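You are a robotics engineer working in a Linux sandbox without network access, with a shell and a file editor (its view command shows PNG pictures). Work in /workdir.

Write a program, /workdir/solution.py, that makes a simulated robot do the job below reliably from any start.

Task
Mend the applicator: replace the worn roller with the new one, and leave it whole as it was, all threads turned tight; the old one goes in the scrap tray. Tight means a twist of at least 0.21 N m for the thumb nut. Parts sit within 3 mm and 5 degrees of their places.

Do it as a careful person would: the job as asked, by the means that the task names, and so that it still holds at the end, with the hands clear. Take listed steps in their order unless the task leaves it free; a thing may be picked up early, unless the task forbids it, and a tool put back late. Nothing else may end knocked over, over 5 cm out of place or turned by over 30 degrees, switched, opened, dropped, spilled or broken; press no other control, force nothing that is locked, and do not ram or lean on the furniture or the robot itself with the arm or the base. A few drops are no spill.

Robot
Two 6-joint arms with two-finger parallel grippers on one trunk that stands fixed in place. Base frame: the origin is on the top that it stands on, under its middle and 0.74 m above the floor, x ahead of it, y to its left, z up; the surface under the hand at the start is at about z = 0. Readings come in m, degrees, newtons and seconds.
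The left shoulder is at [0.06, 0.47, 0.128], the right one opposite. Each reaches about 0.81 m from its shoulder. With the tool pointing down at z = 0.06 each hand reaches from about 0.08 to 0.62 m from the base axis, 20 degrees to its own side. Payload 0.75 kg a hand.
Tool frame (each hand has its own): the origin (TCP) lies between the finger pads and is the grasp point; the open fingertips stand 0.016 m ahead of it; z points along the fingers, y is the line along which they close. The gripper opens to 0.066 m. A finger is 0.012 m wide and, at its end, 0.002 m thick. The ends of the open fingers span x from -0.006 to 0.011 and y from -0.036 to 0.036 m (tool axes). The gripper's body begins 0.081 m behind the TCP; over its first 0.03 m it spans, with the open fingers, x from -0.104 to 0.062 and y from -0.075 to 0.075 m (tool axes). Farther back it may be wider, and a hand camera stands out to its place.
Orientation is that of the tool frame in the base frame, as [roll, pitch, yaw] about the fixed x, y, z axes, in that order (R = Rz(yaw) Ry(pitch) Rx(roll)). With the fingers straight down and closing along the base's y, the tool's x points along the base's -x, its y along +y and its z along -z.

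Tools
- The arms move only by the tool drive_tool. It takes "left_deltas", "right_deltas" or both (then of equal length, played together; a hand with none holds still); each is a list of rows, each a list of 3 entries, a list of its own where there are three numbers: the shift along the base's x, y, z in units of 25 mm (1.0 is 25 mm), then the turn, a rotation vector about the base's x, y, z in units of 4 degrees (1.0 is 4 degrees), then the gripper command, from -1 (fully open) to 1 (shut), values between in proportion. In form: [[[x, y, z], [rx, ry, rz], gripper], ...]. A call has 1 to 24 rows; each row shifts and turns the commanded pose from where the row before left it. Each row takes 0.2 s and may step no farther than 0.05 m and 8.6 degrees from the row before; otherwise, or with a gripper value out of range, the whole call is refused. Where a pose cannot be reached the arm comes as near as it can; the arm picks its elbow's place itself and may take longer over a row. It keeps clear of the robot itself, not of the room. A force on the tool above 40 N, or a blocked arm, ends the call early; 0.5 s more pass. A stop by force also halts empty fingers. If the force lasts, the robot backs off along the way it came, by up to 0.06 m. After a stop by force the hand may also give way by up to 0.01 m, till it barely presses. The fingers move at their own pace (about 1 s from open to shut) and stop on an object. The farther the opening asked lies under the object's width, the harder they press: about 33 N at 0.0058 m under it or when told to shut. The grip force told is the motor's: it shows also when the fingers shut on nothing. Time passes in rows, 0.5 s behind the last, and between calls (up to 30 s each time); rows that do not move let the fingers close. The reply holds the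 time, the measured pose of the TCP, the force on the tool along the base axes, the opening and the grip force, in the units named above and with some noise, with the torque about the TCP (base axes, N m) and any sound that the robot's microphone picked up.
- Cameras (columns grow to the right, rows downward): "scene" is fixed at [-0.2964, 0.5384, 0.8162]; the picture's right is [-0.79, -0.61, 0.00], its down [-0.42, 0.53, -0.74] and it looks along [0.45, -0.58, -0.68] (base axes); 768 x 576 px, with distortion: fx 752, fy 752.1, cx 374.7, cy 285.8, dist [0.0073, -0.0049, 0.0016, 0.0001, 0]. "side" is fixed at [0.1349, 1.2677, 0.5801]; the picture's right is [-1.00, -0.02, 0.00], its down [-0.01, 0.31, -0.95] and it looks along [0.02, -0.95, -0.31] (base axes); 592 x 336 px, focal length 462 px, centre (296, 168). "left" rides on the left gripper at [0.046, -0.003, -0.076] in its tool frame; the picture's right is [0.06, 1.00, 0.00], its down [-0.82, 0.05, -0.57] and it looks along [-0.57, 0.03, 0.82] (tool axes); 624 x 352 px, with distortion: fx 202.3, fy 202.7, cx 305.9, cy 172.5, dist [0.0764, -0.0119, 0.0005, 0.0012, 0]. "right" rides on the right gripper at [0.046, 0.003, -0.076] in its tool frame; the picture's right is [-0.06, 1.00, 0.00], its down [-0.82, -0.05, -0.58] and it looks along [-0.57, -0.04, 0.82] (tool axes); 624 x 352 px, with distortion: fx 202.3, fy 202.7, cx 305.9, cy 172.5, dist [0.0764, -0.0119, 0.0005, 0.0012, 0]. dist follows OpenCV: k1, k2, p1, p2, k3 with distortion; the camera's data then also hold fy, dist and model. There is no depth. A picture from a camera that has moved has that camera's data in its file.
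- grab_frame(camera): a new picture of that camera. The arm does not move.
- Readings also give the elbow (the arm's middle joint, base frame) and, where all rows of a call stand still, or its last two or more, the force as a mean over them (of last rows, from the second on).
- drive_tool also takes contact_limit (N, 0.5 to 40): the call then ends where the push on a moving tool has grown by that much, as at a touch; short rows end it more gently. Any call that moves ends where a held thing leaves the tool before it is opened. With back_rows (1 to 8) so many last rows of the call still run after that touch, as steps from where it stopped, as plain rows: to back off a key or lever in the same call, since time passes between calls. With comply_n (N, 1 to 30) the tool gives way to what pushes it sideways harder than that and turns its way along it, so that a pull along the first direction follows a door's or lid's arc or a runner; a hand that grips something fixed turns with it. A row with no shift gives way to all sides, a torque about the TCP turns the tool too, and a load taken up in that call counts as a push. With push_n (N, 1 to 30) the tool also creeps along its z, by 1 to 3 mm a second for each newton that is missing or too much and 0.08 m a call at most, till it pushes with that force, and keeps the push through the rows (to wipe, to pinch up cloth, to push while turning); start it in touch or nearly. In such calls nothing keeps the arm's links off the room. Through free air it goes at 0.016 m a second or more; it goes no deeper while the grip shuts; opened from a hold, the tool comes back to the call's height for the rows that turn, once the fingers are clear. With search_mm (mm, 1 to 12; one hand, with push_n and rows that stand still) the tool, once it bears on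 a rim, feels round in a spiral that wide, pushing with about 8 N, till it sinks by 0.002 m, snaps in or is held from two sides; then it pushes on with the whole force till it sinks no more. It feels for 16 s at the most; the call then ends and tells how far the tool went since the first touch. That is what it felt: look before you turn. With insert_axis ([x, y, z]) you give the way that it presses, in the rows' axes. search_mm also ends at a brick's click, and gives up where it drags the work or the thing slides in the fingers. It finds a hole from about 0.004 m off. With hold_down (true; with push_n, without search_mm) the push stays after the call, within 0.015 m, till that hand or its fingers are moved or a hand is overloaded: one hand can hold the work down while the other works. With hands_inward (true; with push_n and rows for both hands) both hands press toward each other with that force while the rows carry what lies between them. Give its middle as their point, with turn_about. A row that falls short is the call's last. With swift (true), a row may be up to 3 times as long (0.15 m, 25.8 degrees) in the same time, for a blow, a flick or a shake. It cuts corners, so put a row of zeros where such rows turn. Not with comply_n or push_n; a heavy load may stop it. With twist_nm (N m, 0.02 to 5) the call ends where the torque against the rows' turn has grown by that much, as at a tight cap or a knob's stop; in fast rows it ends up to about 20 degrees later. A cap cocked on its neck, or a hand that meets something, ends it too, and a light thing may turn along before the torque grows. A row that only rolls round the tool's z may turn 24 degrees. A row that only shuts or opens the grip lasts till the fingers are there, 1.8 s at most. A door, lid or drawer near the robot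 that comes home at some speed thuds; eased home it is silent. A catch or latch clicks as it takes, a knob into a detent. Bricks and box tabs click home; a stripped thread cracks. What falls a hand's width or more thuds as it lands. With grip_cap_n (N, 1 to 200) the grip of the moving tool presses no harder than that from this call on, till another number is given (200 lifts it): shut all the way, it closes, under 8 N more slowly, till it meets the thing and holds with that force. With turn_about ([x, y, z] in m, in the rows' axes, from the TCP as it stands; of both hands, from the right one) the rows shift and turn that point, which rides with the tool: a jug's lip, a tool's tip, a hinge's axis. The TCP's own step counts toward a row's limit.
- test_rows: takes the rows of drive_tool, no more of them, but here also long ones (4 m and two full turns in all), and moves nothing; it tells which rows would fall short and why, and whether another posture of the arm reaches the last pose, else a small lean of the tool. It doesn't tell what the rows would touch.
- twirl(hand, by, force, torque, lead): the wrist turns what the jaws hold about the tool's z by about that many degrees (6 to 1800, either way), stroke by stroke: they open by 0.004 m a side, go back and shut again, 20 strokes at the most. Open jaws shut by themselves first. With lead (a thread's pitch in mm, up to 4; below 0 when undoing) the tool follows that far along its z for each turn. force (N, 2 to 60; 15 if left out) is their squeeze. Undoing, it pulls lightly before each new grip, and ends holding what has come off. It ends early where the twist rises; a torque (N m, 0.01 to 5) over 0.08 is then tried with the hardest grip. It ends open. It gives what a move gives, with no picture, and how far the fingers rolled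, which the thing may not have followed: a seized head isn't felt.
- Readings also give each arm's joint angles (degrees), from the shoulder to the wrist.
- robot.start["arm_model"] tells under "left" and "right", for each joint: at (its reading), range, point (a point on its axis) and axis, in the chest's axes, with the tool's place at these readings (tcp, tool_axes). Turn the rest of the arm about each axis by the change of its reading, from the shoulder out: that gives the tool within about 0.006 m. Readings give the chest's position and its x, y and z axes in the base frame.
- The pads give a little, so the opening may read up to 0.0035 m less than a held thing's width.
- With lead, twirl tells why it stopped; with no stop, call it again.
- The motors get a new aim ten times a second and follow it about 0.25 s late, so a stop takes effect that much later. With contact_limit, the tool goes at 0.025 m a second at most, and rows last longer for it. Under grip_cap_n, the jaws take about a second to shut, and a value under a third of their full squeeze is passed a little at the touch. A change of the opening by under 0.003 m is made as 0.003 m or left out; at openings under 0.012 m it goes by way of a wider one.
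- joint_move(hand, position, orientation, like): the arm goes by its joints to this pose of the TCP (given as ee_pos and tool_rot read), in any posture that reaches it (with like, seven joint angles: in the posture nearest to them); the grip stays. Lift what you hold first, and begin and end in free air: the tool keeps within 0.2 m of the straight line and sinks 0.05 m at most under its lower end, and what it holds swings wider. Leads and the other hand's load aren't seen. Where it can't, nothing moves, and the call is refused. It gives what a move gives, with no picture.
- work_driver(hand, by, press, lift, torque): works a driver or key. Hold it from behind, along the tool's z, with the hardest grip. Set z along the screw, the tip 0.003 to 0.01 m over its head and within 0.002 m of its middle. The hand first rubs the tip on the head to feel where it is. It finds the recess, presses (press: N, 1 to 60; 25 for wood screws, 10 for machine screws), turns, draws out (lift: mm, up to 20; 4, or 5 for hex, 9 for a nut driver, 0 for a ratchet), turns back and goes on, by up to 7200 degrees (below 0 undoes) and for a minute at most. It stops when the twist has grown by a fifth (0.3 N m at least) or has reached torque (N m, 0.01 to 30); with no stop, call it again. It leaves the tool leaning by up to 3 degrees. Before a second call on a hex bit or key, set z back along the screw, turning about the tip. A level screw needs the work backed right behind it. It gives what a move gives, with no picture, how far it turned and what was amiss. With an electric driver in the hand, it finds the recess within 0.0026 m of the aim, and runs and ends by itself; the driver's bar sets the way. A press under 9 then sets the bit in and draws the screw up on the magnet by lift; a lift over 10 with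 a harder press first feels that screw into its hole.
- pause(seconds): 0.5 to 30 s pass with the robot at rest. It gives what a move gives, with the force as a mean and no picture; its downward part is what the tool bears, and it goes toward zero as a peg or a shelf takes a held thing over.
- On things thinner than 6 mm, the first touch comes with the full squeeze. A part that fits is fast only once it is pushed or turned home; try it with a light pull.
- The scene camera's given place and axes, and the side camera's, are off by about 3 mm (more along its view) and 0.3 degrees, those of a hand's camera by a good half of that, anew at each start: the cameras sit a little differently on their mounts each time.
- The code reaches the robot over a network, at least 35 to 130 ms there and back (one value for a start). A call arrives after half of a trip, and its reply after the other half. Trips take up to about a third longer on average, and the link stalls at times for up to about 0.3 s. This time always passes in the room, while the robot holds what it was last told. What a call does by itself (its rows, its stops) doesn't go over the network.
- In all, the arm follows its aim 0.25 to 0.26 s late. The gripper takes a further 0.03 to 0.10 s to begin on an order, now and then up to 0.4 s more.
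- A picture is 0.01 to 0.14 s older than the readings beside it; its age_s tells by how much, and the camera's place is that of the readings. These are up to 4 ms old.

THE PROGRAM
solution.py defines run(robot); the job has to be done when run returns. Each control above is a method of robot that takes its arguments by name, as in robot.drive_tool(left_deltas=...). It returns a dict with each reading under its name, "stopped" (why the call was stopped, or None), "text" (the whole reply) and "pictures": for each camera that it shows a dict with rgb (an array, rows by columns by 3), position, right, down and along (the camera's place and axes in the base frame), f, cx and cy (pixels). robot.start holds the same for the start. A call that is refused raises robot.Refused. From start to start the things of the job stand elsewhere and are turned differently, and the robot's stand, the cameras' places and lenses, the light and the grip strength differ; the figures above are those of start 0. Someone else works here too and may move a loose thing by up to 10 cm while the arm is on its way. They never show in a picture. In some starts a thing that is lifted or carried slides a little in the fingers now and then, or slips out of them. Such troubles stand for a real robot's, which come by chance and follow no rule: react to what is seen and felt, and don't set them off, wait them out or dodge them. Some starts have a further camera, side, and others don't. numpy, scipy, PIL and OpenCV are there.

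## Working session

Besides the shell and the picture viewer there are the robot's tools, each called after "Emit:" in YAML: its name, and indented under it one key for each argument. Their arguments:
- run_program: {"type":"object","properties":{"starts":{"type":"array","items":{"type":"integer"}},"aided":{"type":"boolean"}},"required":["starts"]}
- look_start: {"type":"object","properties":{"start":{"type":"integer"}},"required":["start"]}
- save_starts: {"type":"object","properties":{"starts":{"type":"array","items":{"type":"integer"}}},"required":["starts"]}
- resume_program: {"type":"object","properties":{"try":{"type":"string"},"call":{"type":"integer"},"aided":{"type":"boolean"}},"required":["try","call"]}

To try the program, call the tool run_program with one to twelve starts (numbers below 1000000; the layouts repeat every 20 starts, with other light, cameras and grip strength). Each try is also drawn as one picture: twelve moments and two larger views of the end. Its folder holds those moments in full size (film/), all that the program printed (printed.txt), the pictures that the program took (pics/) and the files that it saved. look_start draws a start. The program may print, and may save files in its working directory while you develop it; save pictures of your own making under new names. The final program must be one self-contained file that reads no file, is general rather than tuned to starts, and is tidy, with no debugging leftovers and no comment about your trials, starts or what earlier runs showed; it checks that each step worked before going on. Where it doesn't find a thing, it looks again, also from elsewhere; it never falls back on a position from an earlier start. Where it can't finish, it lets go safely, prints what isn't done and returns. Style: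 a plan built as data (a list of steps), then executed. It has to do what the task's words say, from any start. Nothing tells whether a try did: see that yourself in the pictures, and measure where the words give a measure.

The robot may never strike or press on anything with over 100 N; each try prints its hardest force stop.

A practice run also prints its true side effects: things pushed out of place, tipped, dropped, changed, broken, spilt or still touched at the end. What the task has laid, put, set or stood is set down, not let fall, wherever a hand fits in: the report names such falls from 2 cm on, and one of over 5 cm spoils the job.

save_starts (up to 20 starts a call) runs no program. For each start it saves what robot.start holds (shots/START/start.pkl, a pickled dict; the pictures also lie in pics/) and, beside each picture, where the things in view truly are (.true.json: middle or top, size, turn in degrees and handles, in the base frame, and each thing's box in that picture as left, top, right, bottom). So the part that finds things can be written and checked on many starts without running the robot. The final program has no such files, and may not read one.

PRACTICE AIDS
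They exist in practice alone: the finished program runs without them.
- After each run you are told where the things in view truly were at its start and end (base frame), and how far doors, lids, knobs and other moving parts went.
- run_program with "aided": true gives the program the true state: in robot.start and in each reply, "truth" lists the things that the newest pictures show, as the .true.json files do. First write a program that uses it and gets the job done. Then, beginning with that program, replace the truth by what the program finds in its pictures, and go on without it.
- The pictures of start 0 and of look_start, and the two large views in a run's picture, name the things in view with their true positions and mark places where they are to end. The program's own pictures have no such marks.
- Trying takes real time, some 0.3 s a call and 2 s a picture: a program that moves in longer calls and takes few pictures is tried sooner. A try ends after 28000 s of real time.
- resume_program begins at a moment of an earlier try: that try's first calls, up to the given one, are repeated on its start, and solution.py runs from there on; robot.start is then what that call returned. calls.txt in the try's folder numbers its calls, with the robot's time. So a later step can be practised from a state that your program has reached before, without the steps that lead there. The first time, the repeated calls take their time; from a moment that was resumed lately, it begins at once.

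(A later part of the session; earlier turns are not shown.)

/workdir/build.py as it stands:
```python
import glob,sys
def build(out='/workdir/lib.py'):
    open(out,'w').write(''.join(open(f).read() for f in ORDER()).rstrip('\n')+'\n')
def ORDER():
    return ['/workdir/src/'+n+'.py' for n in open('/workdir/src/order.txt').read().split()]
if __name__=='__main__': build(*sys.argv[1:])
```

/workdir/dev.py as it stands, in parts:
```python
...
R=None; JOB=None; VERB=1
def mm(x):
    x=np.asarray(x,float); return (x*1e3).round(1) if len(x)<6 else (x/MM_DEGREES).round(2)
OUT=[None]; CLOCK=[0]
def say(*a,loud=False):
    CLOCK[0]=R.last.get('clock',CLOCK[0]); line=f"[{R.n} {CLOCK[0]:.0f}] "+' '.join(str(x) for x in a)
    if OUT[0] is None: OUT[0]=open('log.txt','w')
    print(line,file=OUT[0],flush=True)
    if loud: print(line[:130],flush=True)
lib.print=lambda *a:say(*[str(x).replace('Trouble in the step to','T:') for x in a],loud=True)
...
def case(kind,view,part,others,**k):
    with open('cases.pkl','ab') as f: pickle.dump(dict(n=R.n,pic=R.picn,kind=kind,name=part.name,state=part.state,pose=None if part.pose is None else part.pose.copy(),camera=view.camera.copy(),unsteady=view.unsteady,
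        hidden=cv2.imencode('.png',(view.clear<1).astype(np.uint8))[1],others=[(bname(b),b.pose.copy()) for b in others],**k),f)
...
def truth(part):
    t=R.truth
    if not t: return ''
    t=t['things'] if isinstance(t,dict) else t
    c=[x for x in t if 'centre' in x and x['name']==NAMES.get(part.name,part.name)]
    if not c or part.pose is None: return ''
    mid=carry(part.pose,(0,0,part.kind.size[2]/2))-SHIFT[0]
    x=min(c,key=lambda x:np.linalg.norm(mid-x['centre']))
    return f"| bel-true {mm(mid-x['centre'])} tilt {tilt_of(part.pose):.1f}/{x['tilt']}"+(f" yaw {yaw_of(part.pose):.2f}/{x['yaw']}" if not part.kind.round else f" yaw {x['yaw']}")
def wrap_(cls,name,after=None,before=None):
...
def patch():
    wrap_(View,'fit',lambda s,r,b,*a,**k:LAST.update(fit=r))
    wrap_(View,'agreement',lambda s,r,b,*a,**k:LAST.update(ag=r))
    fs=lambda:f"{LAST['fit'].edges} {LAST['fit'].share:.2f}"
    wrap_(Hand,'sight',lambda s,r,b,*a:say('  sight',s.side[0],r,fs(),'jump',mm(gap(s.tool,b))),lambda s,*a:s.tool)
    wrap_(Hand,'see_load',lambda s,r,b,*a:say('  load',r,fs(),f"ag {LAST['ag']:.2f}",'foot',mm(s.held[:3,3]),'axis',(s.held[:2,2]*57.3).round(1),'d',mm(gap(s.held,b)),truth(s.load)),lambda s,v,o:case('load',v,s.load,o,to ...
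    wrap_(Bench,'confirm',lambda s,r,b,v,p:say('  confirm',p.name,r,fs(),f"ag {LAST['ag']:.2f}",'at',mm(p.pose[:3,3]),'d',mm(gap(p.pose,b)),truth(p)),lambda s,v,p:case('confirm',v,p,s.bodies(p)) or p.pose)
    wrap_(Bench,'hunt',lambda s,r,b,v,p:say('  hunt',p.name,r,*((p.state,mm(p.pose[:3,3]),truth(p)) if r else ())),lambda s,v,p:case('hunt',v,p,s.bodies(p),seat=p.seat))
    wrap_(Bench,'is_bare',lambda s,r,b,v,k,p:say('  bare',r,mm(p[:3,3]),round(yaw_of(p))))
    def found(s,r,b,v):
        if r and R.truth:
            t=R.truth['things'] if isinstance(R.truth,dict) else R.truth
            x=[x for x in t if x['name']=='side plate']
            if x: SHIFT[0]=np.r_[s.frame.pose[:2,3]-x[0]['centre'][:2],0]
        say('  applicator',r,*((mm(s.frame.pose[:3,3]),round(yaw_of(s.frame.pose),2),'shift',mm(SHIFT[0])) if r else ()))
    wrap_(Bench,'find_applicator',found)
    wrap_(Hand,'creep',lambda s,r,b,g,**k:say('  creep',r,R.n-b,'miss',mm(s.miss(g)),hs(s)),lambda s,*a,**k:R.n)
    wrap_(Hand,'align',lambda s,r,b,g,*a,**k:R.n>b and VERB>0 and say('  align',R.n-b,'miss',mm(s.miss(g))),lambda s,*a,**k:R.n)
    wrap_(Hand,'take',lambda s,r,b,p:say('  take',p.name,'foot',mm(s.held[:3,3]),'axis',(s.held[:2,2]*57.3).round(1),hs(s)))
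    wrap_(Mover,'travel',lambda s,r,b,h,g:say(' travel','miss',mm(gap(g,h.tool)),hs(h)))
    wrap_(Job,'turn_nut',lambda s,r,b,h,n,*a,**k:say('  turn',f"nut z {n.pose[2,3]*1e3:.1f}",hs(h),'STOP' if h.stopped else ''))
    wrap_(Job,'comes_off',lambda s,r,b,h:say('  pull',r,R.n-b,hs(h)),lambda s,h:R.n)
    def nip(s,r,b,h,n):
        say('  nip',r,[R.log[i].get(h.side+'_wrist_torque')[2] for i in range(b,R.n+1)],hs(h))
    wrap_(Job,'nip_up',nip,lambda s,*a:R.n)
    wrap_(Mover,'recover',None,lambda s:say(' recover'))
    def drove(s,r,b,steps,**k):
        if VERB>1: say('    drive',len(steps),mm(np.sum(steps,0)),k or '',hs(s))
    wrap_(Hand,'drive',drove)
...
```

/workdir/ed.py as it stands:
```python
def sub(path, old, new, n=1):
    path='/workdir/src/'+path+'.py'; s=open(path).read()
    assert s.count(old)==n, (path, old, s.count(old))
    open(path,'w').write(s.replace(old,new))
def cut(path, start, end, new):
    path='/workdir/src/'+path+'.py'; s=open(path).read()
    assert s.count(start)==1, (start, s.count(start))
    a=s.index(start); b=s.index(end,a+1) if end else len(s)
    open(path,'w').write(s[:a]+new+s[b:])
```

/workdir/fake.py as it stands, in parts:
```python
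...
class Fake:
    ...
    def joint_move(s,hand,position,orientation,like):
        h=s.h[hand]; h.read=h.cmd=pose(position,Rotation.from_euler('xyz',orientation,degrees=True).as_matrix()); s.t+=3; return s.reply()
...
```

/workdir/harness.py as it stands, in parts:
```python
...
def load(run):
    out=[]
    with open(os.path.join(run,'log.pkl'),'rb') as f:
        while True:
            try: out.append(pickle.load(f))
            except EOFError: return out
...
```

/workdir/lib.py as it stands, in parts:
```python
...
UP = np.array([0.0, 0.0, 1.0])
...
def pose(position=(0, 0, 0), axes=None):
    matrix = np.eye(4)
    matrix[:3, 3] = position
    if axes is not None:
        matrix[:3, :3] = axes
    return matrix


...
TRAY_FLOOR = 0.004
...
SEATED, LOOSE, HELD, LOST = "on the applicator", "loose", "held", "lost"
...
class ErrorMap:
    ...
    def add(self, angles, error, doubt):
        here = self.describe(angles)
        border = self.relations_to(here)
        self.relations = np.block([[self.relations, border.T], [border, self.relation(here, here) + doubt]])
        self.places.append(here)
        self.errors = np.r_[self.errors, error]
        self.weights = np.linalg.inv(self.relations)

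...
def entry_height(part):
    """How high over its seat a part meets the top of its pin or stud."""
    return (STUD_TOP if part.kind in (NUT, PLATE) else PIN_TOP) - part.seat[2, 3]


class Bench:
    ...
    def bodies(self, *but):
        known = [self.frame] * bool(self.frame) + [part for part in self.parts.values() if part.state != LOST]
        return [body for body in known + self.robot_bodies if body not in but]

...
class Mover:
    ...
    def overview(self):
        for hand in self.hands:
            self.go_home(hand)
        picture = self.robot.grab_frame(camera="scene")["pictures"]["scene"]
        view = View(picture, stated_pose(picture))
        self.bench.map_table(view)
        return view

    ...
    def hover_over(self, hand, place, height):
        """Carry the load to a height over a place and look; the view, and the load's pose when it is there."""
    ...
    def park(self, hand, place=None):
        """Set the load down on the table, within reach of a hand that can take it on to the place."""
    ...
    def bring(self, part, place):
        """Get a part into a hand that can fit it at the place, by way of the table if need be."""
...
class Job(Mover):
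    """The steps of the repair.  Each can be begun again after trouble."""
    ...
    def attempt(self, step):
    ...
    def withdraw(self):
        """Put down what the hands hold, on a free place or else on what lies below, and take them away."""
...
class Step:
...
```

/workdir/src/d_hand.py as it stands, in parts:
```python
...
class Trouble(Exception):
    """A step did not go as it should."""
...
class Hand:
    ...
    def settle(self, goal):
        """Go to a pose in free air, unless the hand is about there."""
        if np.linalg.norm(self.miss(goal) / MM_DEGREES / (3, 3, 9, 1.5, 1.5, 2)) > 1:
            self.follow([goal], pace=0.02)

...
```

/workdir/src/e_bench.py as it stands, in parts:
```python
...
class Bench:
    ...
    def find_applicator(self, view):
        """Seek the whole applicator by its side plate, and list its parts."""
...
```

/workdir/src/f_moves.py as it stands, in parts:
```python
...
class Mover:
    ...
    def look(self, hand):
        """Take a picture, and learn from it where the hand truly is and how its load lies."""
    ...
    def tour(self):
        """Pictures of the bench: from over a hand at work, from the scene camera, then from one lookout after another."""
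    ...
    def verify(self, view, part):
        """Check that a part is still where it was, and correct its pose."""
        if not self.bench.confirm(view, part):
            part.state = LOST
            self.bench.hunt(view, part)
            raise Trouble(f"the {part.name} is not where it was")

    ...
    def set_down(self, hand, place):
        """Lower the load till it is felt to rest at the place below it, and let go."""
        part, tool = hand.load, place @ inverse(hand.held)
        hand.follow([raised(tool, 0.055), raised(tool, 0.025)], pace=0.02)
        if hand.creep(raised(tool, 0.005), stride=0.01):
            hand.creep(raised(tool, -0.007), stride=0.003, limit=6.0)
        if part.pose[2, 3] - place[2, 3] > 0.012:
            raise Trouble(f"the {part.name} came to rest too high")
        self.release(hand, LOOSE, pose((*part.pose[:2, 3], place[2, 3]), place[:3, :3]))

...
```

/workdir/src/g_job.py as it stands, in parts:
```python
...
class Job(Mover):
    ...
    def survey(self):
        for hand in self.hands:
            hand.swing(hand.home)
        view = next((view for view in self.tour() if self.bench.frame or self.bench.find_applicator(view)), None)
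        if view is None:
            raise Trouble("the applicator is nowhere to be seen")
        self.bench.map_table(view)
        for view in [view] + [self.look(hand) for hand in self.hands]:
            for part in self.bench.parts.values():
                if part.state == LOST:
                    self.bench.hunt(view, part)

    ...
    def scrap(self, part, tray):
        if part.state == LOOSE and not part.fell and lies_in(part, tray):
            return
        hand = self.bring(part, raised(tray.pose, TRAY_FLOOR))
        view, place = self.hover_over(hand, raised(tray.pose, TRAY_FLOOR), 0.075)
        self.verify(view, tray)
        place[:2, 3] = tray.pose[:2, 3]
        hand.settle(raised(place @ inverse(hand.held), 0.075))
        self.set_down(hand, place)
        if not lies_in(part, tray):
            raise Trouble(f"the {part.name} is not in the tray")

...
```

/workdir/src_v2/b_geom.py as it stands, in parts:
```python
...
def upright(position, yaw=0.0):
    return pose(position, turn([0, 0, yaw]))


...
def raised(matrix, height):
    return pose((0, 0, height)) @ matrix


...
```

```bash
cd /workdir && python3 build.py && cat > drop.py <<'E'
"""dev only: induced drops."""
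import dev, lib, os, numpy as np, time, traceback
from lib import *
from dev import say
class Dropper:
    """wraps the real robot; opens the fingers in mid-carry when armed"""
    def __init__(s,r,seed): s.r=r; s.Refused=r.Refused; s.start=r.start; s.armed=0; s.rng=np.random.default_rng(seed)
    def __getattr__(s,k): return getattr(s.r,k)
    def drive_tool(s,**k):
        key=[x for x in k if 'deltas' in x][0]; rows=k[key]; side=key.split('_')[0]
        h=[h for h in dev.JOB.hands if h.side==side][0]
        if s.armed and h.load and len(k)==1 and len(rows)>=4 and sum(np.hypot(*r[0][:2]) for r in rows)>2:
            s.armed-=1
            if s.armed==0:
                n=int(s.rng.integers(1,len(rows)-1)); g=1-2*min(.066,h.load.kind.size[0]+.012)/.066
                rows=[list(r) for r in rows[:n+2]]
                for r in rows[n:]: r[2]=g
                s.r.drive_tool(**{key:rows}); r=s.r.drive_tool(**{key:[[[0,0,0],[0,0,0],1]]})
                r=dict(s.r.joint_move(hand=side,position=r[side+'_ee_pos'],orientation=r[side+'_tool_rot'],like=r[side+'_joint angles'])); r['stopped']='DROP '+h.load.name
                return r
        return s.r.drive_tool(**k)
def errand(job,part):
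    hand=job.bring(part,part.seat); job.hover_over(hand,part.seat,entry_height(part)+.02); job.park(hand,part.seat)
def tell(job):
    job.overview(); t=dev.R.truth; t=t['things'] if isinstance(t,dict) else t
    return [(x['name'][:6],dev.mm(x['centre']).round().astype(int).tolist(),x['tilt']) for x in t if x['name'] in('side plate','thumb nut','roller','worn roller') and (x['tilt']>3)]
def run(robot,count=10,budget=1100,names=('first nut','second nut','side plate','side plate','new roller','new roller','worn roller')):
    seed=int(os.getcwd().split('start')[-1].split('_')[0]); D=Dropper(robot,seed)
    if not dev.run(D,last=4,save=False): return
    job=dev.JOB; P=job.bench.parts; dead=set()
    job.attempt(Step('pre',Job.lay_aside,('worn roller',)))
    dev.LOUD[0]=False
    for i in range(count):
        alive=[n for n in names if n not in dead]
        if not alive or dev.CLOCK[0]>budget: break
        name=str(D.rng.choice(alive)); D.armed=int(D.rng.integers(1,3)); n0=dev.R.n; t0=dev.CLOCK[0]; c0=time.process_time()
        say('=== drop',name); dev.TROUBLES.clear()
        try:
            ok=job.attempt(Step('x',errand,(name,)))
            if not ok: dead.add(name); D.armed=0; job.withdraw()
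        except Exception:
            say(traceback.format_exc()); traceback.print_exc(limit=-2,file=__import__('sys').stdout); return
        print(f"{'ok' if ok else 'FAIL'} {name} {n0}-{dev.R.n} t{dev.CLOCK[0]-t0:.0f} cpu{time.process_time()-c0:.0f} tr{len(dev.TROUBLES)}",flush=True)
E
python3 - <<'E'
s=open('/workdir/dev.py').read()
s=s.replace("    if loud: print(line[:130],flush=True)","    if loud and LOUD[0]: print(line[:130],flush=True)\n    if 'T:' in line: TROUBLES.append(line)")
s=s.replace("OUT=[None]; CLOCK=[0]","OUT=[None]; CLOCK=[0]; LOUD=[True]; TROUBLES=[]")
s=s.replace("""    return f"| bel-true {mm(mid-x['centre'])} tilt""","""    return f"| true {mm(x['centre']).round().astype(int)} d {mm(mid-x['centre'])} tilt""")
s=s.replace("say('  hunt',p.name,r,*((p.state,mm(p.pose[:3,3]),truth(p)) if r else ()))","say('  hunt',p.name,r,*((p.state,mm(p.pose[:3,3])) if r else ()),truth(p))")
s=s.replace("seat=p.seat))","seat=p.seat,truth=R.truth))")
s=s.replace("case('confirm',v,p,s.bodies(p))","case('confirm',v,p,s.bodies(p),truth=R.truth)")
s=s.replace("    wrap_(Mover,'recover'","    wrap_(Mover,'make_room',None,lambda s,p:say(' make_room',p.name))\n    wrap_(Mover,'recover'")
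open('/workdir/dev.py','w').write(s)
E
cat harness.py; (python3 fake.py 16 > /tmp/o16 2>&1 & python3 fake.py 12 > /tmp/o12 2>&1; wait); cat /tmp/o16 /tmp/o12 | head -20; grep -h "bare" /tmp/f16/log.txt /tmp/f12/log.txt | cut -c1-100
```

```text
"""dev only: logs all calls, replays an earlier log up to a call."""
import pickle, zlib, numpy as np, time, traceback, os
np.set_printoptions(suppress=True,linewidth=200,precision=4)
def load(run):
    out=[]
    with open(os.path.join(run,'log.pkl'),'rb') as f:
        while True:
            try: out.append(pickle.load(f))
            except EOFError: return out
class Proxy:
    def __init__(s,robot,replay=None,upto=0):
        s.robot=robot; s.Refused=robot.Refused if robot else RuntimeError; s.f=open('log.pkl','wb') if robot else None
        s.old=load(replay)[:upto+1] if replay else []
        s.start=s.old[0][2] if s.old else robot.start
        s.n=0; s.save(('start',{},s.start)); s.last=s.start; s.truth=s.start.get('truth')
    def save(s,e):
        if s.f: pickle.dump(e,s.f); s.f.flush()
    def __getattr__(s,name):
        def call(**kw):
            s.n+=1
            if s.n<len(s.old):
                n,k,r=s.old[s.n]
                assert n==name,(s.n,n,name)
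                kw=k
            else:
                if s.robot is None: raise SystemExit('end of log')
                try: r=getattr(s.robot,name)(**kw)
                except s.Refused as e: r=str(e)
            s.save((name,kw,r))
            if isinstance(r,str): raise s.Refused(r)
            s.last=r
            if r.get('truth'): s.truth=r['truth']
            return r
        return call
    def replaying(s): return s.n+1<len(s.old)
    def tell(s,*names):
        t=s.truth['things'] if isinstance(s.truth,dict) else s.truth
        print('   truth',[(x['name'],x['centre'],x['yaw'],x['tilt']) for x in t if 'centre' in x and any(n in x['name'] for n in names)])
def extra(r):
    import re
    return ' | '.join(l for l in r['text'].split('\n') if not re.match(r'(left_|right_(ee|tool|force|wrist|width|grip|joint|elbow)|chest|clock)',l))
[198 281] T: put the worn roller in the scrap tray: the worn roller is not in the tray
[392 544] DONE cpu 156
[197 277] T: put the worn roller in the scrap tray: the worn roller is not in the tray
[414 567] DONE cpu 158
[52 95]   bare True [ 116. -288.    0.] -150
[108 190]   bare True [  32. -168.   -0.] -150
[131 212]   bare True [ -40. -204.   -0.] 15
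[162 240]   bare True [ 92. -72.   0.] -30
[52 92]   bare True [  92. -276.    0.] -47
[107 189]   bare True [ 104. -156.    0.] -152
[130 210]   bare True [   8. -216.    0.] -17
[161 238]   bare True [176.  84.   0.] -17
[237 315]   bare True [176.  84.   0.] -167
```

```bash
cd /workdir && head -12 /tmp/f16/log.txt | cut -c1-200; awk '{n=substr($1,2)+0} n>=183 && n<=200' /tmp/f16/log.txt | sed 's/  */ /g' | cut -c1-200; sed -n '/def free_places/,/def floor/p' src/e_bench.py
```

```text
[0 0] === 0 find the applicator (cpu 0)
[3 6]   applicator False
[4 9]  travel miss [-0.  0. -0.  0.  0.  0.] r tool [ 199.9 -250.   210. ] yaw 90 lean 0.0 q6 -33 lag [0. 0. 0.] w 0.066 F [0. 0. 0.] T 0.0
[5 9]   applicator True [ 199.6 -134.8    0. ] 0.2 shift [19.6 15.2  0. ]
[6 9]   sight r True 692 1.00 jump [11.6  7.7 -4.8 -2.2  3.2  0.1]
[7 9]   sight l True 78 0.90 jump [-3.7  6.8 -0.2  1.5  2.9  0.9]
[7 9]   hunt new roller True loose [  94.  -226.7   -0.8] | true [  74 -242   28] d [-1.1 -1.  -0.9] tilt 3.8/0.0 yaw -0.0
[7 9]   hunt scrap tray True loose [230.8 142.7  20.5] | true [212 127  18] d [-1.7 -0.2 20.5] tilt 3.6/0.0 yaw -1.73/178.0
[7 9] === 1 unscrew the first thumb nut and lay it aside (cpu 15)
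[9 16]  travel miss [ 0. -0. -0. -0. -0. -0.] r tool [ 200.  -249.7  143.5] yaw -105 lean 0.0 q6 165 lag [0. 0. 0.] w 0.053 F [0. 0. 0.] T 0.0
[10 16]   sight r True 222 0.99 jump [ 1.3  0.3 -0.7 -0.1  0.3  0. ]
[12 17]   sight r True 216 1.00 jump [ 0.1  0.1  0.   0.  -0.  -0. ]
[183 266] take worn roller foot [-0.1 -0. 44.7] axis [-0. 0.] l tool [ 91.9 -72. 44.6] yaw -58 lean 0.1 q6 -30 lag [ 0. -0. -0.] w 0.04 F [0. 0. 0.1] T 0.0
[185 267] creep True 2 miss [ 0. 0. -0. -0. -0. 0.] l tool [ 91.9 -72.1 52.7] yaw -58 lean 0.1 q6 -30 lag [ 0. -0. 0.] w 0.04 F [0. 0. 0.] T 0.0
[186 271] travel miss [-0. 0. 0. -0. -0. 0.] l tool [228.4 141.1 144.1] yaw 4 lean 3.6 q6 -72 lag [ 0. -0. 0.] w 0.04 F [0. 0. 0.] T 0.0
[187 271] sight l True 140 1.00 jump [ 0.9 -0.1 0.1 0.1 -0. -0. ]
[187 271] load True 137 0.99 ag 0.98 foot [-0.1 -0. 44.7] axis [-0.1 -0. ] d [ 0. -0. 0. -0. 0.1 -0. ] | true [212 126 128] d [-1.2 0. -0.2] tilt 3.6/3.6 yaw 57.7
[187 271] confirm scrap tray True 133 1.00 ag 0.97 at [230.6 142.1 0.1] d [ -0.2 -0.6 -20.4 -2.5 2.8 -0.1] | true [212 127 18] d [-1.1 -0. 0.1] tilt 0.5/0.0 yaw -1.81/178.0
[191 275] creep True 3 miss [-0. -0.1 -0.1 -0. 0. -0. ] l tool [228.1 140.6 74.2] yaw 4 lean 3.7 q6 -73 lag [ 0. -0. 0.] w 0.04 F [0. 0. 0.] T 0.0
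[195 278] creep True 4 miss [-0. -0.1 -0.3 -0. 0. -0. ] l tool [228.1 140.6 62.5] yaw 4 lean 3.7 q6 -73 lag [ 0. -0. 0.] w 0.04 F [0. 0. 0.] T 0.0
[198 281] sight l True 95 1.00 jump [0.1 0. 0.1 0. 0. 0. ]
[198 281] confirm worn roller True 138 1.00 ag 0.94 at [230.9 142.1 18.1] d [ 0.3 -0.1 -6.4 0. -0.2 -0. ] | true [211 126 46] d [-1.1 0.1 0.1] tilt 3.7/3.6 yaw 57.8
[198 281] T: put the worn roller in the scrap tray: the worn roller is not in the tray
[198 281] recover
    def free_places(self, part, near):
        """Upright poses for a part on bare table with room for the fingers, the nearest to a point first."""
        free = cv2.morphologyEx(self.bare.astype(np.uint8), cv2.MORPH_CLOSE, np.ones((3, 3)))
        for height in (0.003, 0.012):
            free &= clearance(self.bodies(part), GRID + height * UP) > 0
        room = room_in(free) - part.kind.size[0] / 2
        spots, options = GRID[::3, ::3].reshape(-1, 3), []
        detour = np.linalg.norm(spots[:, :2] - near[:2], axis=1)
        detour += 4 * np.maximum(0.125 - self.elbow_room[::3, ::3].ravel(), 0)
        for swing in [0] if part.kind.round else range(-75, 91, 15):
            yaw = swing + yaw_of(part.seat)
            feet = spots[:, None] + carry(upright((0, 0, 0), yaw), part.kind.footprint())
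            margin = sample(room, cell_of(feet)).min(1)
            beyond = np.maximum(feet[..., 0].max(1) - self.frame.pose[0, 3] - 0.13, 0)
            cost = detour + 6 * np.maximum(0.04 - margin, 0) + 5 * beyond + abs(swing) / 1500
            options += [(cost[n], n, yaw) for n in np.flatnonzero(margin > 0.015)]
        places = np.zeros((0, 3))
        for _, n, yaw in sorted(options)[:1500]:
            place = np.r_[spots[n, :2], yaw / 1000]
            if (np.linalg.norm(places - place, axis=1) > 0.01 + len(places) / 2000).all():
                places = np.vstack([places, place])
                yield upright(spots[n], yaw)

    def floor(self, *but):
```

```bash
cd /workdir && python3 - <<'E'
from ed import *
cut('g_job','''        view = next((view for view in self.tour()''','''            for part in self.bench.parts.values():
                if part.state == LOST:''','''        if not any(self.bench.frame or self.bench.find_applicator(view) for view in self.tour()):
            raise Trouble("the applicator is nowhere to be seen")
        for view in [self.overview()] + [self.look(hand) for hand in self.hands]:
''')
cut('g_job','''        hand = self.bring(part, raised(tray.pose, TRAY_FLOOR))''','''        hand.settle(''','''        place = upright(tray.pose[:3, 3] + TRAY_FLOOR * UP)
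        hand = self.bring(part, place)
        view, place = self.hover_over(hand, place, 0.075)
        self.verify(view, tray)
        place[:3, 3] = tray.pose[:3, 3] + TRAY_FLOOR * UP
''')
sub('f_moves','raised(tool, -0.007), stride=0.003','raised(tool, -0.02), stride=0.003')
E
python3 build.py; cat > solution.py <<'E'
import sys; sys.path.insert(0,'/workdir')
import drop
def run(robot): drop.run(robot)
E
python3 -c "import drop"
```

```text
(no output)
```

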